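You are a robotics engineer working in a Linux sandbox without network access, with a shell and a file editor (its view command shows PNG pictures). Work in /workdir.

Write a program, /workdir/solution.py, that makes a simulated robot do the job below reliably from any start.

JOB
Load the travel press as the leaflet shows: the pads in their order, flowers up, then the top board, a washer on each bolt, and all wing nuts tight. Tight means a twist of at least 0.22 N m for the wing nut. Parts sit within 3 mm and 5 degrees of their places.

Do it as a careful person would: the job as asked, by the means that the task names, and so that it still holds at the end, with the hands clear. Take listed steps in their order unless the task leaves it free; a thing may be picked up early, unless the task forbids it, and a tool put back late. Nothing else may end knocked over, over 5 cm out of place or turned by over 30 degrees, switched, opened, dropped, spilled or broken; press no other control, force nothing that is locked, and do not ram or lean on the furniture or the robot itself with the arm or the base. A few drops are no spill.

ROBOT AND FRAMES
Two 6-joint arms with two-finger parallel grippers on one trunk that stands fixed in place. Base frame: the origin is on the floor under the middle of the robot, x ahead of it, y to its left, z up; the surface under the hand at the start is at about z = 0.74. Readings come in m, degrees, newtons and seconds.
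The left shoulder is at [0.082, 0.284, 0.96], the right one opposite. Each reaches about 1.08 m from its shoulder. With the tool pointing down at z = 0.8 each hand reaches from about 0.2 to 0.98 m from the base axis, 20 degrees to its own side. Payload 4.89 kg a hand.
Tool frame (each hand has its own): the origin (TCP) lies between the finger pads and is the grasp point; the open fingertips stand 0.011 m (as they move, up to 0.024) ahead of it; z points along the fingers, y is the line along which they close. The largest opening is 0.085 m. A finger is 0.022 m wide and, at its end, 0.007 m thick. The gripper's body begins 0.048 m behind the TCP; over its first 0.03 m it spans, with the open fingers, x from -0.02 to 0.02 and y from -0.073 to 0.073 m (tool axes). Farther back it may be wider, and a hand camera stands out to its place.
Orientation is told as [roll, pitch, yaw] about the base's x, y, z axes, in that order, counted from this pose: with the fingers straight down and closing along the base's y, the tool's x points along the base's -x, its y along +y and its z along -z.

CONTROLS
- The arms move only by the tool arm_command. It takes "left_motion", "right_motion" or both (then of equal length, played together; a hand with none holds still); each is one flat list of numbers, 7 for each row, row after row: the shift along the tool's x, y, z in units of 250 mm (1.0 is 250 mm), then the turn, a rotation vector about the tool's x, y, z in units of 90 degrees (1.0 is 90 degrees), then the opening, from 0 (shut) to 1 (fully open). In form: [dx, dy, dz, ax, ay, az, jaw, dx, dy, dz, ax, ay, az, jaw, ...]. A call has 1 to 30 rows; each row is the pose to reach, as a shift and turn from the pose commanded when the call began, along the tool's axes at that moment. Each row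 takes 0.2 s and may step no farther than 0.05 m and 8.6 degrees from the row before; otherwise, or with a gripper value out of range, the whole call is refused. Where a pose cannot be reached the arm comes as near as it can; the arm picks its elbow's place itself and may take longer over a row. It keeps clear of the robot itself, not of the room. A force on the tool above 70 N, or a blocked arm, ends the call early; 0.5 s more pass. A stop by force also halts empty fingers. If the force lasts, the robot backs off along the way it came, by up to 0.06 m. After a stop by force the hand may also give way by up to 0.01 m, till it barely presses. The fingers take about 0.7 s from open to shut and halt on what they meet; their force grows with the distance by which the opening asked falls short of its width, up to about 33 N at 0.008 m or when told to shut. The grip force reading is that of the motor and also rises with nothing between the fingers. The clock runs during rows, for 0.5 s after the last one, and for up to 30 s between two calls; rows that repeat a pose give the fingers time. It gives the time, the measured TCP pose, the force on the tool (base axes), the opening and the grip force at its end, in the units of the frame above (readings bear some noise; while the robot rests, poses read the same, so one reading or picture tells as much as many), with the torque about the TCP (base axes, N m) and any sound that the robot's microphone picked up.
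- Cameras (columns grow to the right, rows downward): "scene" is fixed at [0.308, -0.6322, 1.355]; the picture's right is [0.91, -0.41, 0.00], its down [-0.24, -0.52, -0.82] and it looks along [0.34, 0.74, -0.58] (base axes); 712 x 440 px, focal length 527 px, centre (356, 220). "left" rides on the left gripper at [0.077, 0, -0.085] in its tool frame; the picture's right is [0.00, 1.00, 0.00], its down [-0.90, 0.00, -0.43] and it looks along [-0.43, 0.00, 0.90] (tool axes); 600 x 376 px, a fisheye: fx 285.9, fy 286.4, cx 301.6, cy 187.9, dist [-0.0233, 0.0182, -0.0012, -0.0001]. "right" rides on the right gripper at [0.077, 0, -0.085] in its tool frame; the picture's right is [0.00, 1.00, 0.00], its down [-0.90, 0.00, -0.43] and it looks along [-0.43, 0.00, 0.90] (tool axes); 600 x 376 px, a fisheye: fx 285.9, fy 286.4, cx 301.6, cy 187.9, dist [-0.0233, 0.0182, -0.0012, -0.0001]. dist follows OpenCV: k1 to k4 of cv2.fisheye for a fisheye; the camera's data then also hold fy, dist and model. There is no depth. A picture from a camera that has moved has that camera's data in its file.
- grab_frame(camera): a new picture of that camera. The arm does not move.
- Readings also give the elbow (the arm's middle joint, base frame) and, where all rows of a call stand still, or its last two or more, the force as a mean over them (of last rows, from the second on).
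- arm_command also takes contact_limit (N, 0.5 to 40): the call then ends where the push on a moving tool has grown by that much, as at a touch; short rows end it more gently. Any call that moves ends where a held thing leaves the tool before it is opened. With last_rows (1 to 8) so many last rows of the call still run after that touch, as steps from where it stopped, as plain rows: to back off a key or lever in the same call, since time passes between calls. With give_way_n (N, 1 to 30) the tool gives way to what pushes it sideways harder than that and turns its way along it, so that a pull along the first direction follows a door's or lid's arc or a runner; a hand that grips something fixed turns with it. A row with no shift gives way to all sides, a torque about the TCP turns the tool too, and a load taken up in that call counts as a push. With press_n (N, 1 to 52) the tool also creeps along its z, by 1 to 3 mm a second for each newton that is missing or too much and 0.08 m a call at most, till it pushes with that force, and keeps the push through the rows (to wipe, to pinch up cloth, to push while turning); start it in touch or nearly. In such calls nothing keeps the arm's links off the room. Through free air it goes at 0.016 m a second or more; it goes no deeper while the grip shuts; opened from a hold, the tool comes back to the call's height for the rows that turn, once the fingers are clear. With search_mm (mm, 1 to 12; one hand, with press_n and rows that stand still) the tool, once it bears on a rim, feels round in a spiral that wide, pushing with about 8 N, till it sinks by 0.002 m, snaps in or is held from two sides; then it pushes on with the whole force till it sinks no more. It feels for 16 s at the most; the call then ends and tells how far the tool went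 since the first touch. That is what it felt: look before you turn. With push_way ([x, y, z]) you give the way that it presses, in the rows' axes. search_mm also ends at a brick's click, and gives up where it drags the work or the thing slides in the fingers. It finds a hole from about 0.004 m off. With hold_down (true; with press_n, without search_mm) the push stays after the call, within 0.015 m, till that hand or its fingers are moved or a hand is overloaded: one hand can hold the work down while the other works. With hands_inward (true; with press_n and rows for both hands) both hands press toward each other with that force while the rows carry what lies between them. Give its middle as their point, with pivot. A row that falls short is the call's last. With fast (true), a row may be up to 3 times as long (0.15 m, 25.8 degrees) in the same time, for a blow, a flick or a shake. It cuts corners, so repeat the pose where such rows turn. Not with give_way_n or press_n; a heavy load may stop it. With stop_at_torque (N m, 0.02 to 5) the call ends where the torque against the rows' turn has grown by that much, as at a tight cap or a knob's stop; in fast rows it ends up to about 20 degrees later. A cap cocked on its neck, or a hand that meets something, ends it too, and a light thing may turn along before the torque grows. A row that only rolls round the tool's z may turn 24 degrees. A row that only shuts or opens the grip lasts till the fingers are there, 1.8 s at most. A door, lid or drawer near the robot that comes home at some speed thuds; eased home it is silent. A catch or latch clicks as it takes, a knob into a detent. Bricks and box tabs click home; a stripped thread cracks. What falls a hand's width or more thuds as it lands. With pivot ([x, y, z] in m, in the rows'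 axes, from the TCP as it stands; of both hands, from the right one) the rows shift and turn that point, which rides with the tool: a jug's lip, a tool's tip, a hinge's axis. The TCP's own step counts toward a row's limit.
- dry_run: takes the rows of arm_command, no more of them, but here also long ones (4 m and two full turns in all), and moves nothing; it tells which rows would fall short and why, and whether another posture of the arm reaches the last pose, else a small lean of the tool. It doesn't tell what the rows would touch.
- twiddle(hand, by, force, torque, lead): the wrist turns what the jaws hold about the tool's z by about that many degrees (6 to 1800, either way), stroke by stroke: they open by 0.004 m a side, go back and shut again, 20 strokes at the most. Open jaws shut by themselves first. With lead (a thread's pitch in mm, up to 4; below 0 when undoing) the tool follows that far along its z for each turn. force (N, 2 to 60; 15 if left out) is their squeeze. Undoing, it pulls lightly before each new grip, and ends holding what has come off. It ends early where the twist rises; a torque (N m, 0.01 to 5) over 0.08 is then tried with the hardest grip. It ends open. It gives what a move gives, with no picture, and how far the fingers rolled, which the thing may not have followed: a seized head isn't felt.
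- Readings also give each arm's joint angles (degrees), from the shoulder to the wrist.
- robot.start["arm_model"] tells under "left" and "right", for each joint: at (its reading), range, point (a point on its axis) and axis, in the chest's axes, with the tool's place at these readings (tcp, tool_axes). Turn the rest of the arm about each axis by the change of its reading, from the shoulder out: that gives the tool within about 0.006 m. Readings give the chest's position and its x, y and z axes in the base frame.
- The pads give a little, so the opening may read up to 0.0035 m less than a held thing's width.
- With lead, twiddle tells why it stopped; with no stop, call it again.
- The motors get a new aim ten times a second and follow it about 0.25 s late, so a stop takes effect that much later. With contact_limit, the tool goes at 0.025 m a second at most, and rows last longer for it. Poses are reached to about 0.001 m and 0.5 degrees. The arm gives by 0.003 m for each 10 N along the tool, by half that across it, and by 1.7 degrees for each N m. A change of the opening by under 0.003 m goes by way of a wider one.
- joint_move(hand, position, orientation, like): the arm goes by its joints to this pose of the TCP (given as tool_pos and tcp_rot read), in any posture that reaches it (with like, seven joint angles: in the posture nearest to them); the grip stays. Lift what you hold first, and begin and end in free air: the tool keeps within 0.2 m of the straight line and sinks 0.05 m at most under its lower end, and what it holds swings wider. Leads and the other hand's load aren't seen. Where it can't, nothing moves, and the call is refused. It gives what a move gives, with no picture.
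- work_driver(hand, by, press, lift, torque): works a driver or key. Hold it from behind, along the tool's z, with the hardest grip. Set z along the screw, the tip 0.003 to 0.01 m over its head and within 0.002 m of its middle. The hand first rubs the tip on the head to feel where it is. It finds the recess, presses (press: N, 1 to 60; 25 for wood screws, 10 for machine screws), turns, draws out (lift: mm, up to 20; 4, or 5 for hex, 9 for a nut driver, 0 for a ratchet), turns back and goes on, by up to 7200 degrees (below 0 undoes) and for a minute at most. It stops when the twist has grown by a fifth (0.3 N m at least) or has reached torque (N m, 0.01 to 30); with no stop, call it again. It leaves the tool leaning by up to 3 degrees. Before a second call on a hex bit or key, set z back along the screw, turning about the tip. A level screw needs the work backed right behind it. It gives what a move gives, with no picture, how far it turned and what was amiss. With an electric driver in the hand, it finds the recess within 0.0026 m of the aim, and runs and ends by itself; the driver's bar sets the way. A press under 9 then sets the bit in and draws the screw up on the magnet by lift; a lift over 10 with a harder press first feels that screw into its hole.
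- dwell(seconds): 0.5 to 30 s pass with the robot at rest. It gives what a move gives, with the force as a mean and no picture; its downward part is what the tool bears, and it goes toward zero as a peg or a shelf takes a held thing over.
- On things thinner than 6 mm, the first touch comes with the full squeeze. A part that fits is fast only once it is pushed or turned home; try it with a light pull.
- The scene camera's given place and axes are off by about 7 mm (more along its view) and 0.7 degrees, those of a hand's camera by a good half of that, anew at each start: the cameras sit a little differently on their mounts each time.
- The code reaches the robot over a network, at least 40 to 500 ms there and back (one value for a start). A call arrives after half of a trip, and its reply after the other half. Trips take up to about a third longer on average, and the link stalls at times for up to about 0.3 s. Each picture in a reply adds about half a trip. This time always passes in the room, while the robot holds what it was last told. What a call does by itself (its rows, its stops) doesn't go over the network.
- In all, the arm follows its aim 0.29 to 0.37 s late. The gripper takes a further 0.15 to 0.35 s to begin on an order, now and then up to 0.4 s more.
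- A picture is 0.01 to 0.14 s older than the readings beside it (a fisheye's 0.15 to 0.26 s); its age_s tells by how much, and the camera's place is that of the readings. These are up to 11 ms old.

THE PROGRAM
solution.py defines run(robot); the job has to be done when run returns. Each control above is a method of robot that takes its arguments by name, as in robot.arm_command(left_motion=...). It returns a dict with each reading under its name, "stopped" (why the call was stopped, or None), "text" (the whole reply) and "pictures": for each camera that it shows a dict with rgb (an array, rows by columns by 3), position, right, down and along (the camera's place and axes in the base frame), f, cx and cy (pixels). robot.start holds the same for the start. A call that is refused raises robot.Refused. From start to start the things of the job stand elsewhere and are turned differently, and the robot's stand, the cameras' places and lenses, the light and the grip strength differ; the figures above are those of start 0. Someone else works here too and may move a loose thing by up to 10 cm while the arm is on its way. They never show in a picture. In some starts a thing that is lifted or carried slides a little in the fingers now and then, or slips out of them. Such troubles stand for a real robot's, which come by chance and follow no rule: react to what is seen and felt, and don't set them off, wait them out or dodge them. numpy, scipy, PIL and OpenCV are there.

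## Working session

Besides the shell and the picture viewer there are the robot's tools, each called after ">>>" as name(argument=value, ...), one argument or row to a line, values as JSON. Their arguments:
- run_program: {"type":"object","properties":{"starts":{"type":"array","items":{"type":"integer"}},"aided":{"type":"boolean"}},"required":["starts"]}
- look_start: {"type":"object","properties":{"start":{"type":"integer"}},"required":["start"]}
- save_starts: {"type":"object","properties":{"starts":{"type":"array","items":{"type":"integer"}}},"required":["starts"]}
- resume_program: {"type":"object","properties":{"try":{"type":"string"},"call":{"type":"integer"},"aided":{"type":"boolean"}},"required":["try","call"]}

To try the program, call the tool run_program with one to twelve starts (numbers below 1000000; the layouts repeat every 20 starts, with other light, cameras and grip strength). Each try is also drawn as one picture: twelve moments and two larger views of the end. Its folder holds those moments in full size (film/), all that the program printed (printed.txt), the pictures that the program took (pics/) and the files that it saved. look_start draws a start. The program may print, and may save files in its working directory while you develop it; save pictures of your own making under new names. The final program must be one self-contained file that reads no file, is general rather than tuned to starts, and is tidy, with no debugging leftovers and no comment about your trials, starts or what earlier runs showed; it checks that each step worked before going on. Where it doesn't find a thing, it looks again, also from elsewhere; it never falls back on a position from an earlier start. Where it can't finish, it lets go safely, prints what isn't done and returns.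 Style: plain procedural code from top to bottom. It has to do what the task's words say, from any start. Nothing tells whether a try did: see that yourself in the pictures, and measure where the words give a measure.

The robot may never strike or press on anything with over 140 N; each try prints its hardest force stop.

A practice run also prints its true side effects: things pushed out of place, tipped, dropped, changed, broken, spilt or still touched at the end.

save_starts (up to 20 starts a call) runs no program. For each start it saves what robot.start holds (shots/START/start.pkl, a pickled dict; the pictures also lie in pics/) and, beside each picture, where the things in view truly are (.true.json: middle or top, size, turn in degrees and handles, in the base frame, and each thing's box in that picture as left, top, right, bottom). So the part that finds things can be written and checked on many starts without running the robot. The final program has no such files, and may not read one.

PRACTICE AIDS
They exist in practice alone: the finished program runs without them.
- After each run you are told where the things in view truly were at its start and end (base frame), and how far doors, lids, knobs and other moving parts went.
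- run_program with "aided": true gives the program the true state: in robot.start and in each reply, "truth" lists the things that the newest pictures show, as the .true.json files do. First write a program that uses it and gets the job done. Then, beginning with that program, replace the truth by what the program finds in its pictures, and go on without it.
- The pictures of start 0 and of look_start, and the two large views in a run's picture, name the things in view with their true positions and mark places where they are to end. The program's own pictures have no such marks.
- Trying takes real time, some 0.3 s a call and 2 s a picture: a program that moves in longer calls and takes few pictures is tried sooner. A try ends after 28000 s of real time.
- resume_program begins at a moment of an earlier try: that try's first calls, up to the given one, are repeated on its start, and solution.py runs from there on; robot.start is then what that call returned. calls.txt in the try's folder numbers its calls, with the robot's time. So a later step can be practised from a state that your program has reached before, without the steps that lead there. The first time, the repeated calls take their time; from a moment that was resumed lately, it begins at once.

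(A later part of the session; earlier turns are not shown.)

```bash
cd /workdir && ls && wc -l src/* && cat mk.py ed.py lg.sh && cat src/a_head.py src/b_move.py
```

```text
cam0.py
e1.py
e2.py
e3.py
e4.py
ed.py
lg.sh
lib0.py
m.py
mk.py
mont.py
mt.py
off.py
pics
runs
seat.py
shots
slips.py
solution.py
src
start0
t1.py
t2.py
t3.py
t4.py
t5.py
t6.py
t7.py
t8.py
t_nut.py
t_pads.py
t_survey.py
tints.pkl
tr.py
v
  161 src/a_head.py
  244 src/b_move.py
  134 src/c_cam.py
  214 src/d_find.py
  123 src/e_room.py
  155 src/f_survey.py
  146 src/g_pads.py
  388 src/h_parts.py
   57 src/y_run.py
   66 src/z_dev.py
 1688 total
import sys,glob
# mk.py [final] | [last=N] [resume=path.st]
o=dict(a.split('=') if '=' in a else (a,1) for a in sys.argv[1:])
s=''.join(open(f).read() for f in sorted(glob.glob('/workdir/src/[a-y]_*.py')))
if 'final' not in o:
    s+=open('/workdir/src/z_dev.py').read()+f"LAST={o.get('last',99)}\nRESUME={open(o['resume'],'rb').read() if 'resume' in o else None!r}\n"
    if 'extra' in o: s+=open(o['extra']).read()
open('/workdir/solution.py','w').write(s); compile(s,'s','exec'); print(len(s.split('\n')),'lines')
import glob
def sub(old,new,count=1):
    hits=[f for f in sorted(glob.glob('/workdir/src/*.py')) if old in open(f).read()]
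    assert len(hits)==1,(hits,old[:80])
    s=open(hits[0]).read(); assert count==0 or s.count(old)==count,(s.count(old),old[:80]); open(hits[0],'w').write(s.replace(old,new))
def put(name,new):
    "replace a top-level function"
    import re
    hits=[f for f in sorted(glob.glob('/workdir/src/[a-y]*.py')) if re.search(rf'^def {name}\(',open(f).read(),re.M)]
    assert len(hits)==1,(hits,name)
    s=open(hits[0]).read(); i=re.search(rf'^def {name}\(',s,re.M).start()
    m=re.search(r'^\S',s[i+1:][s[i+1:].index('\n'):],re.M); j=len(s) if not m else i+1+s[i+1:].index('\n')+m.start()
    open(hits[0],'w').write(s[:i]+(new.strip('\n')+'\n\n\n' if new.strip() else '')+s[j:])
# lg.sh run from to  : log without travel lines
awk -v a="^STEP $2 " -v b="^STEP $3 " '$0~a{p=1} $0~b{p=0} p' /workdir/runs/$1/log.txt | awk '($0 !~ /travel|make_room/ || $0 ~ />>/) && ($0 !~ /PIC/ || $0 ~ /\|/)' | cut -c1-${4:-200}
"""Load the travel press: five pads, the top board, four washers, four tight wing nuts.

Lengths are in metres and angles in degrees. A pose is (position, rotation matrix) in the
base frame; a place is (x, y, yaw) of a thing that lies flat.
"""
import itertools

import cv2
import numpy as np
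from scipy.optimize import least_squares, linear_sum_assignment
from scipy.spatial.transform import Rotation

# The kit, and the order of the pads on its leaflet.
PAD_ORDER = ["green", "yellow", "pink", "blue", "white"]
MAT_HALF, MAT_THICK, RAIL_HALF = (0.16, 0.42), 0.009, 0.005
STAND_HALF, STAND_HEIGHT = 0.036, 0.024
PAD_HALF, PAD_SIDE, PAD_THICK = 0.062, 0.0385, 0.004
BOARD_HALF, BASE_THICK, TOP_THICK = 0.07, 0.015, 0.01
HANDLE_HALF, HANDLE_HEIGHT = (0.008, 0.031), 0.022
BOLT_SPAN, BOLT_RADIUS, BOLT_HEIGHT = 0.054, 0.004, 0.056
WASHER_RADIUS, WASHER_HOLE, WASHER_THICK, STRIP_HEIGHT = 0.012, 0.0042, 0.002, 0.008
NUT_SPAN, NUT_HEIGHT, NUT_HOLE, PITCH = 0.039, 0.02, 0.0045, 0.00125
BOSS_RADIUS, BOSS_HEIGHT, WING_HALF = 0.0076, 0.009, 0.0019
WING = np.array([(7, 1.5), (12, 4), (19.3, 12.5), (19.3, 17.5), (15.5, 20), (11, 18.5), (6.5, 9)]) / 1000
PRESS_HEIGHT = BASE_THICK + len(PAD_ORDER) * PAD_THICK + TOP_THICK
TIGHT = 0.36  # N m at the wrist: the 0.22 asked for, and a margin for the noise of its reading
CORNERS = [(1, 1), (-1, 1), (1, -1), (-1, -1)]

# The robot.
SIDE = {"left": 1, "right": -1}
OTHER = {"left": "right", "right": "left"}
TABLE_ABOUT = 0.74
UPPER_ARM, FOREARM = 0.425, 0.392
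OPEN = 0.085
LENS = np.array([0.077, 0.0, -0.085])
DOWN = np.diag([-1.0, 1.0, -1.0])
UP = np.array([0.0, 0.0, 1.0])

rig = {}   # the robot and its newest readings
arms = {}  # for each hand: the commanded pose and opening, and its camera's correction
kit = {}   # where the things were last seen


class Mishap(Exception):
    """A step did not work."""


# ---------------------------------------------------------------- geometry

def turned(vector):
    return cv2.Rodrigues(np.radians(np.asarray(vector, float)))[0]


def rx(angle):
    return turned([angle, 0, 0])


def ry(angle):
    return turned([0, angle, 0])


def rz(angle):
    return turned([0, 0, angle])


def turn_of(rot):
    return Rotation.from_matrix(rot).as_rotvec(degrees=True)


def wrap(angle, period=360):
    return (angle + period / 2) % period - period / 2


def length(vectors):
    return np.linalg.norm(vectors, axis=-1)


def unit(vectors):
    return vectors / (length(vectors)[..., None] + 1e-12)


def bearing(vector):
    return np.degrees(np.arctan2(vector[1], vector[0]))


def flat(place, height=0.0):
    """The pose of a place, at a height over the mat."""
    return np.array([place[0], place[1], kit["level"] + height]), rz(place[2])


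def outer(pose, points):
    return pose[0] + np.asarray(points, float) @ pose[1].T


def inner(pose, points):
    return (np.asarray(points, float) - pose[0]) @ pose[1]


def chain(pose, within):
    return outer(pose, within[0]), pose[1] @ within[1]


def relative(pose, other):
    return inner(pose, other[0]), pose[1].T @ other[1]


def inverse(pose):
    return relative(pose, (np.zeros(3), np.eye(3)))


def raised(pose, by):
    return pose[0] + UP * by, pose[1]


def gap_between(pose, other):
    return length(pose[0] - other[0]) + 0.002 * length(turn_of(pose[1].T @ other[1]))


def tilt_of(rot):
    return np.degrees(np.arccos(np.clip(rot[2, 2], -1, 1)))


def polygon(corners, step=0.004):
    """Points along an anticlockwise outline, and its direction at each."""
    corners = np.array([[x, y, 0.0] for x, y in corners])
    points, ways = [], []
    for a, b in zip(corners, np.roll(corners, -1, axis=0)):
        count = max(2, int(length(b - a) / step))
        points += [a + (b - a) * (i + 1) / (count + 1) for i in range(count)]
        ways += [unit(b - a)] * count
    return np.array(points), np.array(ways)


def oblong(x, y, step=0.004):
    return polygon([(x, -y), (x, y), (-x, y), (-x, -y)], step)


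def circle(radius, count=36):
    angles = np.arange(count) * 2 * np.pi / count
    spokes = np.stack([np.cos(angles), np.sin(angles), 0 * angles], axis=1)
    return radius * spokes, np.cross(UP, spokes)


def pad_outline():
    a, b = PAD_HALF, PAD_SIDE
    return polygon([(a, -b), (a, b), (b, a), (-b, a), (-a, b), (-a, -b), (-b, -a), (b, -a)], 0.003)


def placed(pose, outline):
    return outer(pose, outline[0]), outline[1] @ pose[1].T


def joined(outlines):
    return tuple(np.concatenate(part) for part in zip(*outlines))


PAD_EDGE = pad_outline()
BOARD_EDGE = oblong(BOARD_HALF, BOARD_HALF, 0.0025)
WING_EDGE = polygon(WING, 0.0012)


# ---------------------------------------------------------------- the arms

def measured(hand):
    rot = Rotation.from_euler("xyz", rig[hand + "_tcp_rot"], degrees=True).as_matrix()
    return np.array(rig[hand + "_tool_pos"], float), rot @ DOWN


def opening(hand):
    return rig[hand + "_opening"]


def tip(jaw):
    """How far the fingertips stand ahead of the TCP."""
    return float(np.interp(jaw, [0, 0.024, 0.04, 0.06, OPEN], [0.024, 0.024, 0.0227, 0.019, 0.011]))


def gripper_pieces(jaw):
    """Points on the fingers, their links, the palm and the camera, in the tool frame."""
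    def piece(a, b, count):
        across = np.linspace(0, 1, 5)
        rings = np.linspace(a, b, count)
        return np.array([[x * (2 * u - 1), y0 + (y1 - y0) * v, z] for x, y0, y1, z in rings
                         for u in across for v in across if u in (0, 1) or v in (0, 1)])

    y, z = jaw / 2, tip(jaw)
    finger = [piece([0.011, y, y + 0.007, z], [0.011, y, y + 0.007, z - 0.007], 2),
              piece([0.011, y, y + 0.013, z - 0.007], [0.011, y, y + 0.013, z - 0.038], 7),
              piece([0.02, y + 0.002, y + 0.031, z - 0.04], [0.02, 0.005, 0.064 + 0.12 * jaw, z - 0.09], 9)]
    pieces = finger + [points * [1, -1, 1] for points in finger]
    pieces.append(np.concatenate([circle(0.04, 20)[0] - UP * back for back in np.linspace(0.078, 0.2, 8)]))
    pieces.append(piece([0.02, -0.018, 0.018, 0.01], [0.02, -0.018, 0.018, -0.035], 4) + LENS + [0.006, 0, 0])
    return pieces


def shoulder(hand):
    return np.array([0.06, 0.42 * SIDE[hand], 0.0]) + rig["chest position"]


def posture(hand, pose):
    """The arm at a tool pose: its wrist's middle, the forearm's end, its heading, and if it gets there."""
    wrist = pose[0] - 0.242 * pose[1][:, 2]
    span = wrist - shoulder(hand)
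    heading = bearing(span) + SIDE[hand] * np.degrees(np.arcsin(0.134 / max(length(span[:2]), 0.14)))
    across = rz(heading)[:, 1]
    link = np.cross(pose[1][:, 2], across)
    forearm = wrist - 0.1 * unit(link) + 0.127 * SIDE[hand] * across
    possible = (0.22 < length(forearm - shoulder(hand)) < 0.811 and length(link) > 0.3
                and pose[1][:, 0] @ unit(link) < np.cos(np.radians(12)))
    return wrist, forearm, heading, possible


def arm_points(hand, pose):
    """Middles of balls of about 0.06 m radius that cover an arm; the first four cover its hand."""
    wrist, forearm, heading, _ = posture(hand, pose)
    across, span = rz(heading)[:, 1], forearm - shoulder(hand)
    along = min(UPPER_ARM, (UPPER_ARM ** 2 - FOREARM ** 2 + span @ span) / (2 * length(span)))
    elbow = shoulder(hand) + unit(span) * along + np.cross(unit(span), across) * np.sqrt(UPPER_ARM ** 2 - along ** 2)
    return np.concatenate([[outer(pose, LENS * [0.7, 1, 1])], np.linspace(outer(pose, [0, 0, -0.03]), wrist, 5),
                           np.linspace(wrist, forearm, 4), np.linspace(forearm, elbow, 8),
                           np.linspace(elbow, shoulder(hand), 8) - 0.135 * SIDE[hand] * across])


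def reachable(hand, pose):
    wrist, _, _, possible = posture(hand, pose)
    return possible and length((wrist - shoulder(OTHER[hand]))[:2]) > 0.3


def hands_apart(hand, pose, other_pose=None):
    others = arm_points(OTHER[hand], other_pose or arms[OTHER[hand]]["pose"])
    return length(arm_points(hand, pose)[:, None] - others).min()


def call(control, **arguments):
    try:
        reply = getattr(rig["robot"], control)(**arguments)
    except rig["robot"].Refused as refusal:
        raise Mishap(f"{control} was refused: {refusal}")
    rig.update({key: value for key, value in reply.items() if key.startswith(("left_", "right_"))})
    return reply


def numbers_of(start, rows):
    return [float(value) for position, rot, jaw in rows
            for value in (*inner(start, position) / 0.25, *turn_of(start[1].T @ rot) / 90, jaw / OPEN)]


def rows_along(hand, way, step=0.045, turn=8.3):
    """Rows through the (position, rotation, opening) points of a way; None keeps a value."""
    rows = [(*arms[hand]["pose"], arms[hand]["jaw"])]
    for point in way:
        last = rows[-1]
        position, rot, jaw = (old if new is None else new for old, new in zip(last, point))
        swing = turn_of(last[1].T @ rot)
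        count = int(max(1, np.ceil(length(position - last[0]) / step), np.ceil(length(swing) / turn)))
        rows += [(last[0] + (position - last[0]) * share, last[1] @ turned(swing * share), jaw)
                 for share in np.arange(1, count + 1) / count]
    return rows[1:]


def holds(hand):
    """Whether the fingers stand as far apart as their load is wide."""
    return -0.003 < opening(hand) - arms[hand]["load"] < 0.006


def track(hand, rows, reply, pressed):
    """Follow the commanded pose through a call. A stop leaves it in doubt, which later readings mend."""
    arm, start, (position, rot) = arms[hand], arms[hand]["pose"], measured(hand)
    arm["pose"], arm["jaw"] = rows[-1][:2], rows[-1][2]
    if reply["stopped"] and "row's line" in reply["text"]:
        way, axis = unit(rows[-1][0] - start[0]), unit(turn_of(start[1].T @ rows[0][1]).round(6))
        arm["pose"] = (start[0] + way * (way @ (position - start[0])),
                       start[1] @ turned(axis * (axis @ turn_of(start[1].T @ rot))))
        arm["doubt"] = arm["doubt"] + 0.3 * way ** 2
    elif reply["stopped"] or pressed or gap_between(arm["pose"], (position, rot)) > 0.01:
        arm["pose"], arm["doubt"] = (position, rot), np.ones(3)
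    elif length(np.array(rig[hand + "_force"])) < 2.5 and length(rows[-1][0] - start[0]) > 0.002:
        share = arm["doubt"] / (arm["doubt"] + 2)
        arm["pose"] = arm["pose"][0] + share * (position - arm["pose"][0]), arm["pose"][1]
        arm["doubt"] = arm["doubt"] * (1 - share)


def play(hand, rows, **options):
    """Run rows, and tell whether the touch or the twist that was asked for ended them."""
    while rows:
        part, rows = rows[:30], rows[30:]
        reply = call("arm_command", **{hand + "_motion": numbers_of(arms[hand]["pose"], part)}, **options)
        track(hand, part, reply, "press_n" in options)
        stopped = reply["stopped"] or ""
        if arms[hand]["load"] and not holds(hand):
            arms[hand]["load"] = None
            raise Mishap("the part slipped out of the fingers")
        if "left the tool" in stopped:
            done = np.argmin([gap_between(row, arms[hand]["pose"]) for row in part])
            rows = rows_along(hand, part[done:] + rows)
        elif "asked" in stopped:
            return True
        elif stopped:
            raise Mishap(stopped)
        elif "out of reach" in reply["text"] and not rows and gap_between(part[-1], measured(hand)) > 0.006:
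            raise Mishap(f"the {hand} arm fell short")
    return False


def move(hand, position=None, rot=None, jaw=None, step=0.045, turn=8.3, **options):
    return play(hand, rows_along(hand, [(position, rot, jaw)], step, turn), **options)


def shift(hand, by, **options):
    return move(hand, arms[hand]["pose"][0] + by, **options)


def sink(hand, depth, step=0.002, limit=3):
    """Go down till something is touched, and tell whether it was."""
    return shift(hand, -UP * depth, step=step, contact_limit=limit)


def centre(hand, point, axes=(1, 1, 0)):
    """Take out the miss that the joints' friction leaves."""
    for _ in range(3):
        miss = (point - measured(hand)[0]) * axes
        if length(miss) > 0.001:
            shift(hand, 0.7 * miss)


def grasp(hand, width):
    """Shut the fingers on a part of a given width, or with None on whatever is there."""
    move(hand, jaw=0.0)
    arms[hand].update({"load": width or max(opening(hand), 0.005), "way back": []})
    if not holds(hand):
        release(hand)
        raise Mishap("the fingers missed the part")


def release(hand, room=0.01):
    arms[hand]["load"] = None
    move(hand, jaw=min(OPEN, opening(hand) + room))


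def lean_and_yaw(hand, pose):
    """A tool's rotation as a lean from straight down after a yaw that the last joint can give."""
    axis = np.cross(-UP, pose[1][:, 2])
    lean = unit(axis) * np.degrees(np.arctan2(length(axis), -pose[1][2, 2]))
    heading = posture(hand, pose)[2]
    return np.array([*lean, heading + wrap(bearing(-(turned(-lean) @ pose[1])[:, 0]) - heading)])


def way_to(hand, pose, jaw=None, height=0.135):
    """A way to a pose: up to a height over the mat, across, and down with a slow end."""
    start = arms[hand]["pose"]
    ends = [np.array([*position[:2], max(position[2], kit["level"] + height)]) for position in (start[0], pose[0])]
    first, last = lean_and_yaw(hand, start), lean_and_yaw(hand, pose)
    count = int(max(length(ends[1] - ends[0]) / 0.044, length(last - first) / 8)) + 1
    way = [(ends[0], None, None)]
    for share in np.arange(1, count + 1) / count:
        angles = first + (last - first) * share
        position, rot = ends[0] + (ends[1] - ends[0]) * share, turned(angles[:3]) @ rz(angles[3]) @ DOWN
        ahead = rz(posture(hand, (position, rot))[2])[:, 0]
        tries = (position - ahead * back for back in (0, 0.015, 0.03, -0.02, 0.05, -0.04, 0.08))
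        way.append((next((spot for spot in tries if reachable(hand, (spot, rot))), position), rot, jaw))
    return way + [(pose[0] + UP * 0.004, None, None), (pose[0] + UP * 0.001, None, None), (*pose, None)]


def allowed(hand, way):
    """Whether the robot itself finds every point of a way in reach, once an idle other hand has made room."""
    rows = rows_along(hand, way, step=0.3, turn=45)
    rows = [rows[int(i)] for i in np.linspace(0, len(rows) - 1, min(len(rows), 30))]
    motion = {hand + "_motion": numbers_of(arms[hand]["pose"], rows)}
    try:
        text = call("dry_run", **motion)["text"]
    except Mishap:
        return False
    if "other arm" in text and make_room(hand, rows, 0.25):
        text = call("dry_run", **motion)["text"]
    return "short" not in text


def rest_pose(hand):
    return np.array([0.46, 0.52 * SIDE[hand], kit["level"] + 0.25]), DOWN


def busy(hand):
    return bool(arms[hand]["load"] or arms[hand]["pressing"])


def make_room(hand, poses, needed=0.17):
    """Send the other hand aside if it is idle and near any of these poses; tells whether it went."""
    def room(pose):
        return min(needed, min(hands_apart(hand, each[:2], pose) for each in poses))

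    other = OTHER[hand]
    aside = [(rest_pose(other)[0] + [-0.6 * out, SIDE[other] * out, 0], DOWN) for out in (0, 0.1, 0.2)]
    pose = max([arms[other]["pose"]] + aside, key=room)
    if busy(other) or gap_between(pose, arms[other]["pose"]) < 0.02:
        return False
    play(other, rows_along(other, way_to(other, pose)))
    return True


def travel(hand, pose, jaw=None, height=0.135):
    rows = rows_along(hand, way_to(hand, pose, jaw, height), 0.03 if arms[hand]["load"] else 0.045)
    make_room(hand, rows)
    play(hand, rows)
```

```bash
cd /workdir && cat src/c_cam.py src/d_find.py
```

```text
# ---------------------------------------------------------------- pictures

def make_view(picture, hand=None):
    """A picture with its camera's data and a mask of what the own fingers leave free."""
    view = dict(picture, hand=hand, image=np.asarray(picture["rgb"], np.float32))
    view["given"] = (np.array(picture["position"], float),
                     np.array([picture["right"], picture["down"], picture["along"]], float).T)
    view["pose"] = view["given"]
    view["free"] = np.ones(view["image"].shape[:2], np.float32)
    if hand:
        view["given"] = chain(measured(hand), (LENS, ry(-25.5) @ rz(90)))
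        correct(view, arms[hand]["lens"])
        rows, columns = np.indices(view["free"].shape)
        view["free"][np.hypot(columns - view["cx"], rows - view["cy"]) > 1.02 * view["f"]] = 0
        for each in SIDE:
            for piece in gripper_pieces(opening(each))[:6 if each == hand else None]:
                points = outer(measured(each), piece)
                if inner(view["pose"], points)[:, 2].min() > 0:
                    cv2.fillConvexPoly(view["free"], cv2.convexHull(project(view, points).astype(np.int32)), 0)
    return view


def correct(view, lens):
    view["pose"] = outer(view["given"], lens[:3]), view["given"][1] @ turned(lens[3:6])


def project(view, points):
    local = inner(view["pose"], points)
    focal = np.array([view["f"], view.get("fy", view["f"])])
    if view.get("model") == "fisheye":
        off = length(local[..., :2]) + 1e-12
        angle = np.arctan2(off, local[..., 2])
        scale = angle * np.polyval([*view["dist"][::-1], 1], angle ** 2) / off
    else:
        scale = 1 / np.maximum(local[..., 2], 1e-3)
    return local[..., :2] * scale[..., None] * focal + [view["cx"], view["cy"]]


def sample(image, pixels):
    pixels = np.asarray(pixels, np.float32)
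    values = cv2.remap(image, pixels.reshape(len(pixels), -1, 2), None, cv2.INTER_LINEAR)
    return values.reshape(pixels.shape[:-1] + image.shape[2:])


def plan(view, pose, half, step, image=None):
    """The picture laid flat on a plane: values, what is seen, and each cell's point."""
    xs, ys = (np.arange(-round(h / step), round(h / step) + 1) * step for h in half)
    points = outer(pose, np.stack([*np.meshgrid(xs, ys), np.zeros((len(ys), len(xs)))], axis=-1))
    pixels = project(view, points)
    return sample(view["image"] if image is None else image, pixels), sample(view["free"], pixels) > 0.99, points


def brightness(image):
    return image @ np.float32([0.6, 0.25, 0.15])


def greenness(image):
    return (image[..., 1] - image[..., 0]) / (image[..., 1] + image[..., 0] + 10)


def is_mat(image):
    return (greenness(image) > 0.06) & (image[..., 1] > 1.03 * image[..., 2]) & (image[..., 1] > 20)


def find_edges(view, image, outline, reach):
    """The strongest step across an outline within reach pixels; in a grey image, a step down outward."""
    points, ways = outline
    pixels = project(view, points)
    along = unit(project(view, points + 0.0005 * ways) - pixels)
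    normals = np.stack([-along[:, 1], along[:, 0]], axis=1)
    shifts = np.arange(-reach - 1.5, reach + 1.6, 0.5)
    lines = pixels[:, None] + shifts[:, None] * normals[:, None]
    profile = sum(sample(image, lines + k * along[:, None]) for k in (-0.8, 0, 0.8)) / 3
    steps = profile[:, :-4] - profile[:, 4:]
    steps = length(steps) if steps.ndim == 3 else steps
    shifts = shifts[2:-2]
    best = 1 + np.argmax((steps * (1 - 0.3 * (shifts / reach) ** 2))[:, 1:-1], axis=1)
    before, peak, after = (steps[np.arange(len(best)), best + k] for k in (-1, 0, 1))
    shift = shifts[best] + np.clip(0.25 * (after - before) / np.maximum(2 * peak - before - after, 1e-6), -0.5, 0.5)
    seen = sample(view["free"], lines).min(axis=1) > 0.99
    clear = seen & (peak > 8) & (peak >= before) & (peak >= after)
    return pixels + shift[:, None] * normals, normals, clear, seen


def fit(views, images, model, guess, doubt, reaches=(6, 3, 2)):
    """Adjust numbers till the outline model(numbers, view) lies on edges in the images.

    Gives the numbers and the share of the visible outline that lies on an edge.
    """
    guess, doubt = np.array(guess, float), np.array(doubt, float)
    change = np.zeros(len(guess))
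    for reach in reaches:
        found = [find_edges(view, image, model(guess + change * doubt, view), reach)
                 for view, image in zip(views, images)]
        pixels, normals, clear, seen = joined(found)

        def gaps(change):
            drawn = [project(view, model(guess + change * doubt, view)[0]) for view in views]
            return np.concatenate([((np.concatenate(drawn) - pixels) * normals).sum(axis=1)[clear], 0.3 * change])

        change = least_squares(gaps, change, loss="soft_l1", f_scale=0.3, max_nfev=15).x
        change = least_squares(gaps, change, loss="cauchy", f_scale=0.25 * reach, max_nfev=15).x
    good = (np.abs(gaps(change)[:clear.sum()]) < 1.0).sum()
    return guess + change * doubt, good / max(seen.sum(), 0.4 * len(seen))


def slopes(view, pose, half, step, image=None):
    """The slopes of a picture laid flat, as complex numbers, and each cell's point."""
    values, seen, points = plan(view, pose, half, step, image)
    slope = (cv2.Sobel(values, -1, 1, 0) + 1j * cv2.Sobel(values, -1, 0, 1)) / 8
    slope[cv2.erode(seen.astype(np.uint8), np.ones((3, 3))) == 0] = 0
    return slope, points


def correlate(field, cells, weights):
    """For each cell of a complex field, how well the cells round it agree with weights."""
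    cells = np.round(cells).astype(int)
    size = np.abs(cells).max()
    kernel = np.zeros((2 * size + 1, 2 * size + 1), np.complex64)
    np.add.at(kernel, (cells[:, 1] + size, cells[:, 0] + size), weights / np.abs(weights).sum())
    return sum(cv2.filter2D(np.float32(part(field)), -1, np.float32(part(kernel)), borderType=cv2.BORDER_CONSTANT)
               for part in (np.real, np.imag))


def peaks(scores, count, apart):
    """The best cells of a stack of score maps, as (score, map's number, cell)."""
    best, found = np.max(scores, axis=0).astype(np.float32), []
    for _ in range(count):
        cell = np.unravel_index(np.argmax(best), best.shape)
        found.append((float(best[cell]), int(np.argmax([score[cell] for score in scores])), cell))
        cv2.circle(best, (int(cell[1]), int(cell[0])), int(apart), -1e9, -1)
    return found


# ---------------------------------------------------------------- finding things in pictures

def find_mat(views, step=0.005):
    """The place of the green mat, its x away from the robot, and the share of it that shows."""
    evidence = 0
    for view in views:
        values, seen, points = plan(view, flat((0.65, 0, 0)), (0.65, 1.0), step)
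        grey = np.ptp(values, axis=-1) < 0.12 * values.max(axis=-1)
        evidence = evidence + seen * (is_mat(values) - 0.15 * grey - 0.02)
    evidence, yaws, scores = np.float32(np.clip(evidence, -0.2, 1)), np.arange(-90, 90, 1.5), []
    size = int(length(MAT_HALF) / step) + 1
    for yaw in yaws:
        corners = cv2.boxPoints(((size, size), tuple(2 * half / step for half in MAT_HALF), yaw))
        kernel = cv2.fillConvexPoly(np.zeros((2 * size + 1,) * 2, np.float32), np.int32(np.round(corners)), 1)
        scores.append(cv2.filter2D(evidence, -1, kernel / kernel.sum(), borderType=cv2.BORDER_CONSTANT))
    share, which, cell = peaks(scores, 1, 1)[0]
    away = bearing(points[cell])
    return np.array([*points[cell][:2], away + wrap(yaws[which] - away, 180)]), share


def find_sheets(view, outline, height, about, half, count, step=0.002):
    """Places where the outline of a pad or a board encloses a bright patch, as (score, place)."""
    slope, points = slopes(view, flat((*about[:2], 0), height), (half + 0.1,) * 2, step, brightness(view["image"]))
    yaws, scores = np.arange(-45, 45, 2.5) + kit["mat"][2], []
    for yaw in yaws:
        spots, ways = placed((np.zeros(3), rz(yaw)), outline)
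        scores.append(correlate(slope / (np.abs(slope) + 5), spots[:, :2] / step, 1j * ways[:, 0] - ways[:, 1]))
        scores[-1][np.abs(points[..., :2] - about[:2]).max(axis=-1) > half] = -1
    return [(score, np.array([*points[cell][:2], yaws[which]])) for score, which, cell in peaks(scores, count, 0.06 / step)]


def sheet_name(view, place, height, pad):
    """Which pad or board lies at a place, told by its print, since glare can bleach its ground."""
    values, seen, points = plan(view, flat(place, height), (0.058, 0.058), 0.002)
    radius = length(points[..., :2] - place[:2])
    rim, middle = seen & (radius > 0.053) & (radius < 0.066), seen & (radius < 0.045)
    if rim.sum() < 100 or middle.sum() < 600:
        return None
    ground = np.median(values[rim], axis=0) + 1
    values = np.where(seen[..., None], values + 1, ground)
    dots, blots = (1 - (values / cv2.morphologyEx(values, cv2.MORPH_CLOSE, np.ones((size, size))))[middle] for size in (7, 21))
    marks = np.argsort(blots[:, 1])[-len(blots) // 8:]
    red, green, blue = values[middle][marks].mean(axis=0)
    darkness, redness = min(blots[marks, 1].mean(), 1 - green / ground[1]), 3 * (red - green) / (red + green + blue)
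    if not pad:
        return "top" if darkness > 0.28 else "base"
    if darkness > 0.25 and redness < -0.06:
        return "green"
    if darkness > 0.35 and redness > 0.17:
        return "yellow" if ground[2] < 0.94 * ground[1] else "blue"
    return "pink" if (dots[:, 2] - dots[:, 0] > 0.3).sum() > 3 else "white"


def sheet_edges(name, place, height, eye):
    """The top edges of a pad or board that stand against the ground as seen from an eye, in its own axes."""
    points, ways = PAD_EDGE if name in PAD_ORDER else BOARD_EDGE
    away = ((inner(flat(place, height), eye) - points) * np.cross(ways, UP)).sum(axis=1) < 0
    return points[away] - UP * (0 if name in PAD_ORDER else 0.001), ways[away]


def widened(view, outline, blur):
    """An outline as blur and glare widen it."""
    points, ways = outline
    return points + np.cross(ways, UP) * blur * length(points - view["pose"][0])[:, None], ways


def see_sheet(view, name, about, height, half, cover=None):
    """The place of a pad or board whose top is at a height, and how well it shows; or None.

    A cover is the name and the height of a pad that leaves only the board's corners bare.
    """
    for score, place in find_sheets(view, PAD_EDGE if name in PAD_ORDER else BOARD_EDGE, height, about, half, 6):
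        shown, shown_height = cover or (name, height)
        if score > (0.25 if cover else 0.42) and sheet_name(view, place, shown_height, shown in PAD_ORDER) == shown:
            place[2] = about[2] + wrap(place[2] - about[2], 90)
            points, ways = sheet_edges(name, place, height, view["pose"][0])
            bare = np.abs(points[:, :2]).min(axis=1) >= (PAD_SIDE + 0.008 if cover else 0)
            numbers, share = fit([view], [brightness(view["image"])],
                                 lambda n, view: widened(view, placed(flat(n, height), (points[bare], ways[bare])), n[3]),
                                 [*place, 0.001], [0.003, 0.003, 2, 0.001])
            if share > (0.55 if cover or name in kit["laid"] else 0.76):
                return numbers[:3], score
    return None


def handle_yaw(view, place, height):
    """The top board's yaw such that its dark handle lies along its y."""
    def shade(yaw):
        values, seen, _ = plan(view, flat((*place[:2], yaw), height + HANDLE_HEIGHT), (0.004, 0.026), 0.002)
        return np.median(brightness(values))
    return min((place[2], place[2] + 90), key=shade)


def round_edges(toward, radius, hole, height):
    """The edges of a ring or a pin on the z axis that show in a direction."""
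    rim, ways = circle(radius, int(radius * 5000) + 8)
    near, far = (height, 0) if toward[2] > 0 else (0, height)
    edges = [(rim + UP * near, ways)]
    if hole:
        edges.append((rim[::2] * hole / radius + UP * near, ways[::2]))
    if height * length(toward[:2]) > 0.002:
        edges.append((rim[rim @ toward > 0] + UP * far, ways[rim @ toward > 0]))
        line = np.linspace(0.1, 0.9, 7)[:, None] * UP * height
        edges += [(line + side * radius * unit(np.cross(UP, toward)), line * 0 + UP) for side in (1, -1)]
    return joined(edges)


def washer_edges(toward):
    points, ways = round_edges(toward, WASHER_RADIUS, WASHER_HOLE, WASHER_THICK)
    return points - UP * WASHER_THICK / 2, ways


def nut_edges(toward):
    """The edges of a wing nut that show in a direction; its wings lie along y, its middle at the origin."""
    edges = [round_edges(toward, BOSS_RADIUS, NUT_HOLE, BOSS_HEIGHT)]
    outward = np.cross(WING_EDGE[1], UP)
    for side, face in CORNERS:
        axes = np.array([[0, side, 0], [0, 0, 1], [0, 0, 0]])
        shows = (face * toward[0] > 0) | (outward @ axes @ toward > 0.3)
        edges.append((WING_EDGE[0][shows] @ axes + [face * WING_HALF, 0, 0], WING_EDGE[1][shows] @ axes))
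        edges.append((WING[3:6] @ axes[:2] + [face * WING_HALF / 2, 0, 0], np.tile([1.0, 0, 0], (3, 1))))
    points, ways = joined(edges)
    rays = points[:, None] + np.arange(0.001, 0.04, 0.001)[:, None] * toward
    radius = length(rays[..., :2])
    in_boss = (radius < BOSS_RADIUS - 2e-4) & (radius > NUT_HOLE + 2e-4) & (np.abs(rays[..., 2] / BOSS_HEIGHT - 0.5) < 0.48)
    profile = np.stack([np.abs(rays[..., 1]), rays[..., 2], 0 * radius], axis=-1)
    in_wing = (profile @ outward.T - (WING_EDGE[0] * outward).sum(axis=1)).max(axis=-1) < -2e-4
    shows = ~(in_boss | in_wing & (np.abs(rays[..., 0]) < WING_HALF - 2e-4)).any(axis=1) & (np.abs(ways @ toward) < 0.9)
    return points[shows] - UP * NUT_HEIGHT / 2, ways[shows]


def match_shape(views, shape, rots, about, half, step=0.0007, count=1):
    """Poses, level with a point and round it, at which a metal part's edges show best, as (score, pose)."""
    scores = 0
    for view in views:
        slope, points = slopes(view, (about, np.eye(3)), (half + 0.03,) * 2, step)
        grain = (slope ** 2).sum(axis=-1)
        grain /= np.abs(grain) + 40
        toward, maps = unit(view["pose"][0] - about), []
        for rot in rots:
            spots, ways = (part - part[:, 2:] * toward / toward[2] for part in placed((0, rot), shape(toward @ rot)))
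            ways = unit(ways)
            maps.append(correlate(grain, spots[:, :2] / step, (1j * ways[:, 0] - ways[:, 1]) ** 2))
        scores = scores + np.array(maps) / len(views)
    scores[:, np.abs(points - about).max(axis=-1) > half] = -1
    return [(score, (points[cell], rots[which])) for score, which, cell in peaks(scores, count, 0.015 / step)]


def fit_shape(views, shape, pose, doubt, reaches=(3, 2, 1.5)):
    """Lay a metal part's edges on those in the pictures; the doubt is told in the part's own axes."""
    edges = {id(view): shape(unit(inner(pose, view["pose"][0]))) for view in views}

    def moved(numbers):
        return outer(pose, numbers[:3]), pose[1] @ turned(numbers[3:])

    numbers, share = fit(views, [view["image"] for view in views], lambda n, view: placed(moved(n), edges[id(view)]),
                         np.zeros(6), doubt, reaches)
    return moved(numbers), share


def see_shape(views, shape, about, guesses):
    """How well a loose part shows near a point, and its pose; each guess is some rotations and a height."""
    def refined(pose):
        pose = fit_shape(views, shape, pose, [0.002] * 3 + [6] * 3)[0]
        return match_shape(views, shape, [pose[1]], pose[0], 1e-4)[0]

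    found = [match_shape(views, shape, rots, flat([*about[:2], 0], height)[0], 0.018)[0] for rots, height in guesses]
    return max((refined(pose) for _, pose in sorted(found, key=lambda each: -each[0])[:3]), key=lambda each: each[0])


def see_nut(views, about):
    standing = [rz(yaw) for yaw in range(0, 180, 4)]
    leaning = [rz(yaw) @ rx(20) for yaw in range(0, 360, 8)]
    lying = [rz(yaw) @ ry(92) @ rz(roll) for yaw in range(0, 360, 10) for roll in (-17, 17)]
    toppled = [rz(yaw) @ ry(118) for yaw in range(0, 360, 8)]
    ways = [(standing, NUT_HEIGHT / 2), (leaning, 0.012), (lying, 0.0072), (toppled, 0.006)]
    return see_shape(views, nut_edges, about, [(rots, floor + height) for floor in floors(about) for rots, height in ways])


def metal_spots(view, count=14, step=0.0015):
    """Points on the table or the mat where something small, grey and jagged shows."""
    under = flat([*view["pose"][0][:2], 0], 0.004)
    half = 0.8 * (view["pose"][0][2] - under[0][2])
    slope, points = slopes(view, under, (half, half), step, view["image"].min(axis=-1))
    values, _, _ = plan(view, under, (half, half), step)
    gaudy = (np.ptp(values, axis=-1) > 0.25 * values.max(axis=-1)) & (values[..., 0] > values[..., 1])
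    grain = slope ** 2 / (np.abs(slope) ** 2 + 60) * (cv2.dilate(np.uint8(gaudy), np.ones((5, 5))) == 0)
    size, real, imaginary = (cv2.GaussianBlur(np.float32(part(grain)), (0, 0), 0.008 / step)
                             for part in (np.abs, np.real, np.imag))
    jagged = (size - np.hypot(real, imaginary)) * cv2.resize(np.float32(free_ground(view, points[::4, ::4])), size.shape)
    return [(score, points[cell]) for score, _, cell in peaks([jagged], count, 0.028 / step) if score > 0.02]


def see_washer(views, about):
    level = [([np.eye(3)], floor + WASHER_THICK / 2) for floor in floors(about) + [STRIP_HEIGHT]]
    leaning = [([rz(yaw) @ ry(28) for yaw in range(0, 360, 30)], floor + 0.0065) for floor in floors(about)]
    return see_shape(views, washer_edges, about, level + leaning)


def rings(view, about, half, count=1):
    """Where a washer's rim shows, level with a point and round it, as (score, middle)."""
    found = match_shape([view], lambda toward: circle(WASHER_RADIUS + 0.0002, 60), [np.eye(3)], about, half, 0.0008, count)
    return [(score, pose[0]) for score, pose in found]


def bolt_edges(toward):
    """The edges of a bolt's tapered end that show in a direction, with its top at the origin."""
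    edges = [circle(0.003, 16)]
    if length(toward[:2]) > 0.2:
        line = np.linspace(-0.002, -0.009, 10)[:, None] * UP
        edges += [(line + side * (0.0033 - 0.04 * line[:, 2:]) * unit(np.cross(UP, toward)), line * 0 + UP) for side in (1, -1)]
    return joined(edges)
```

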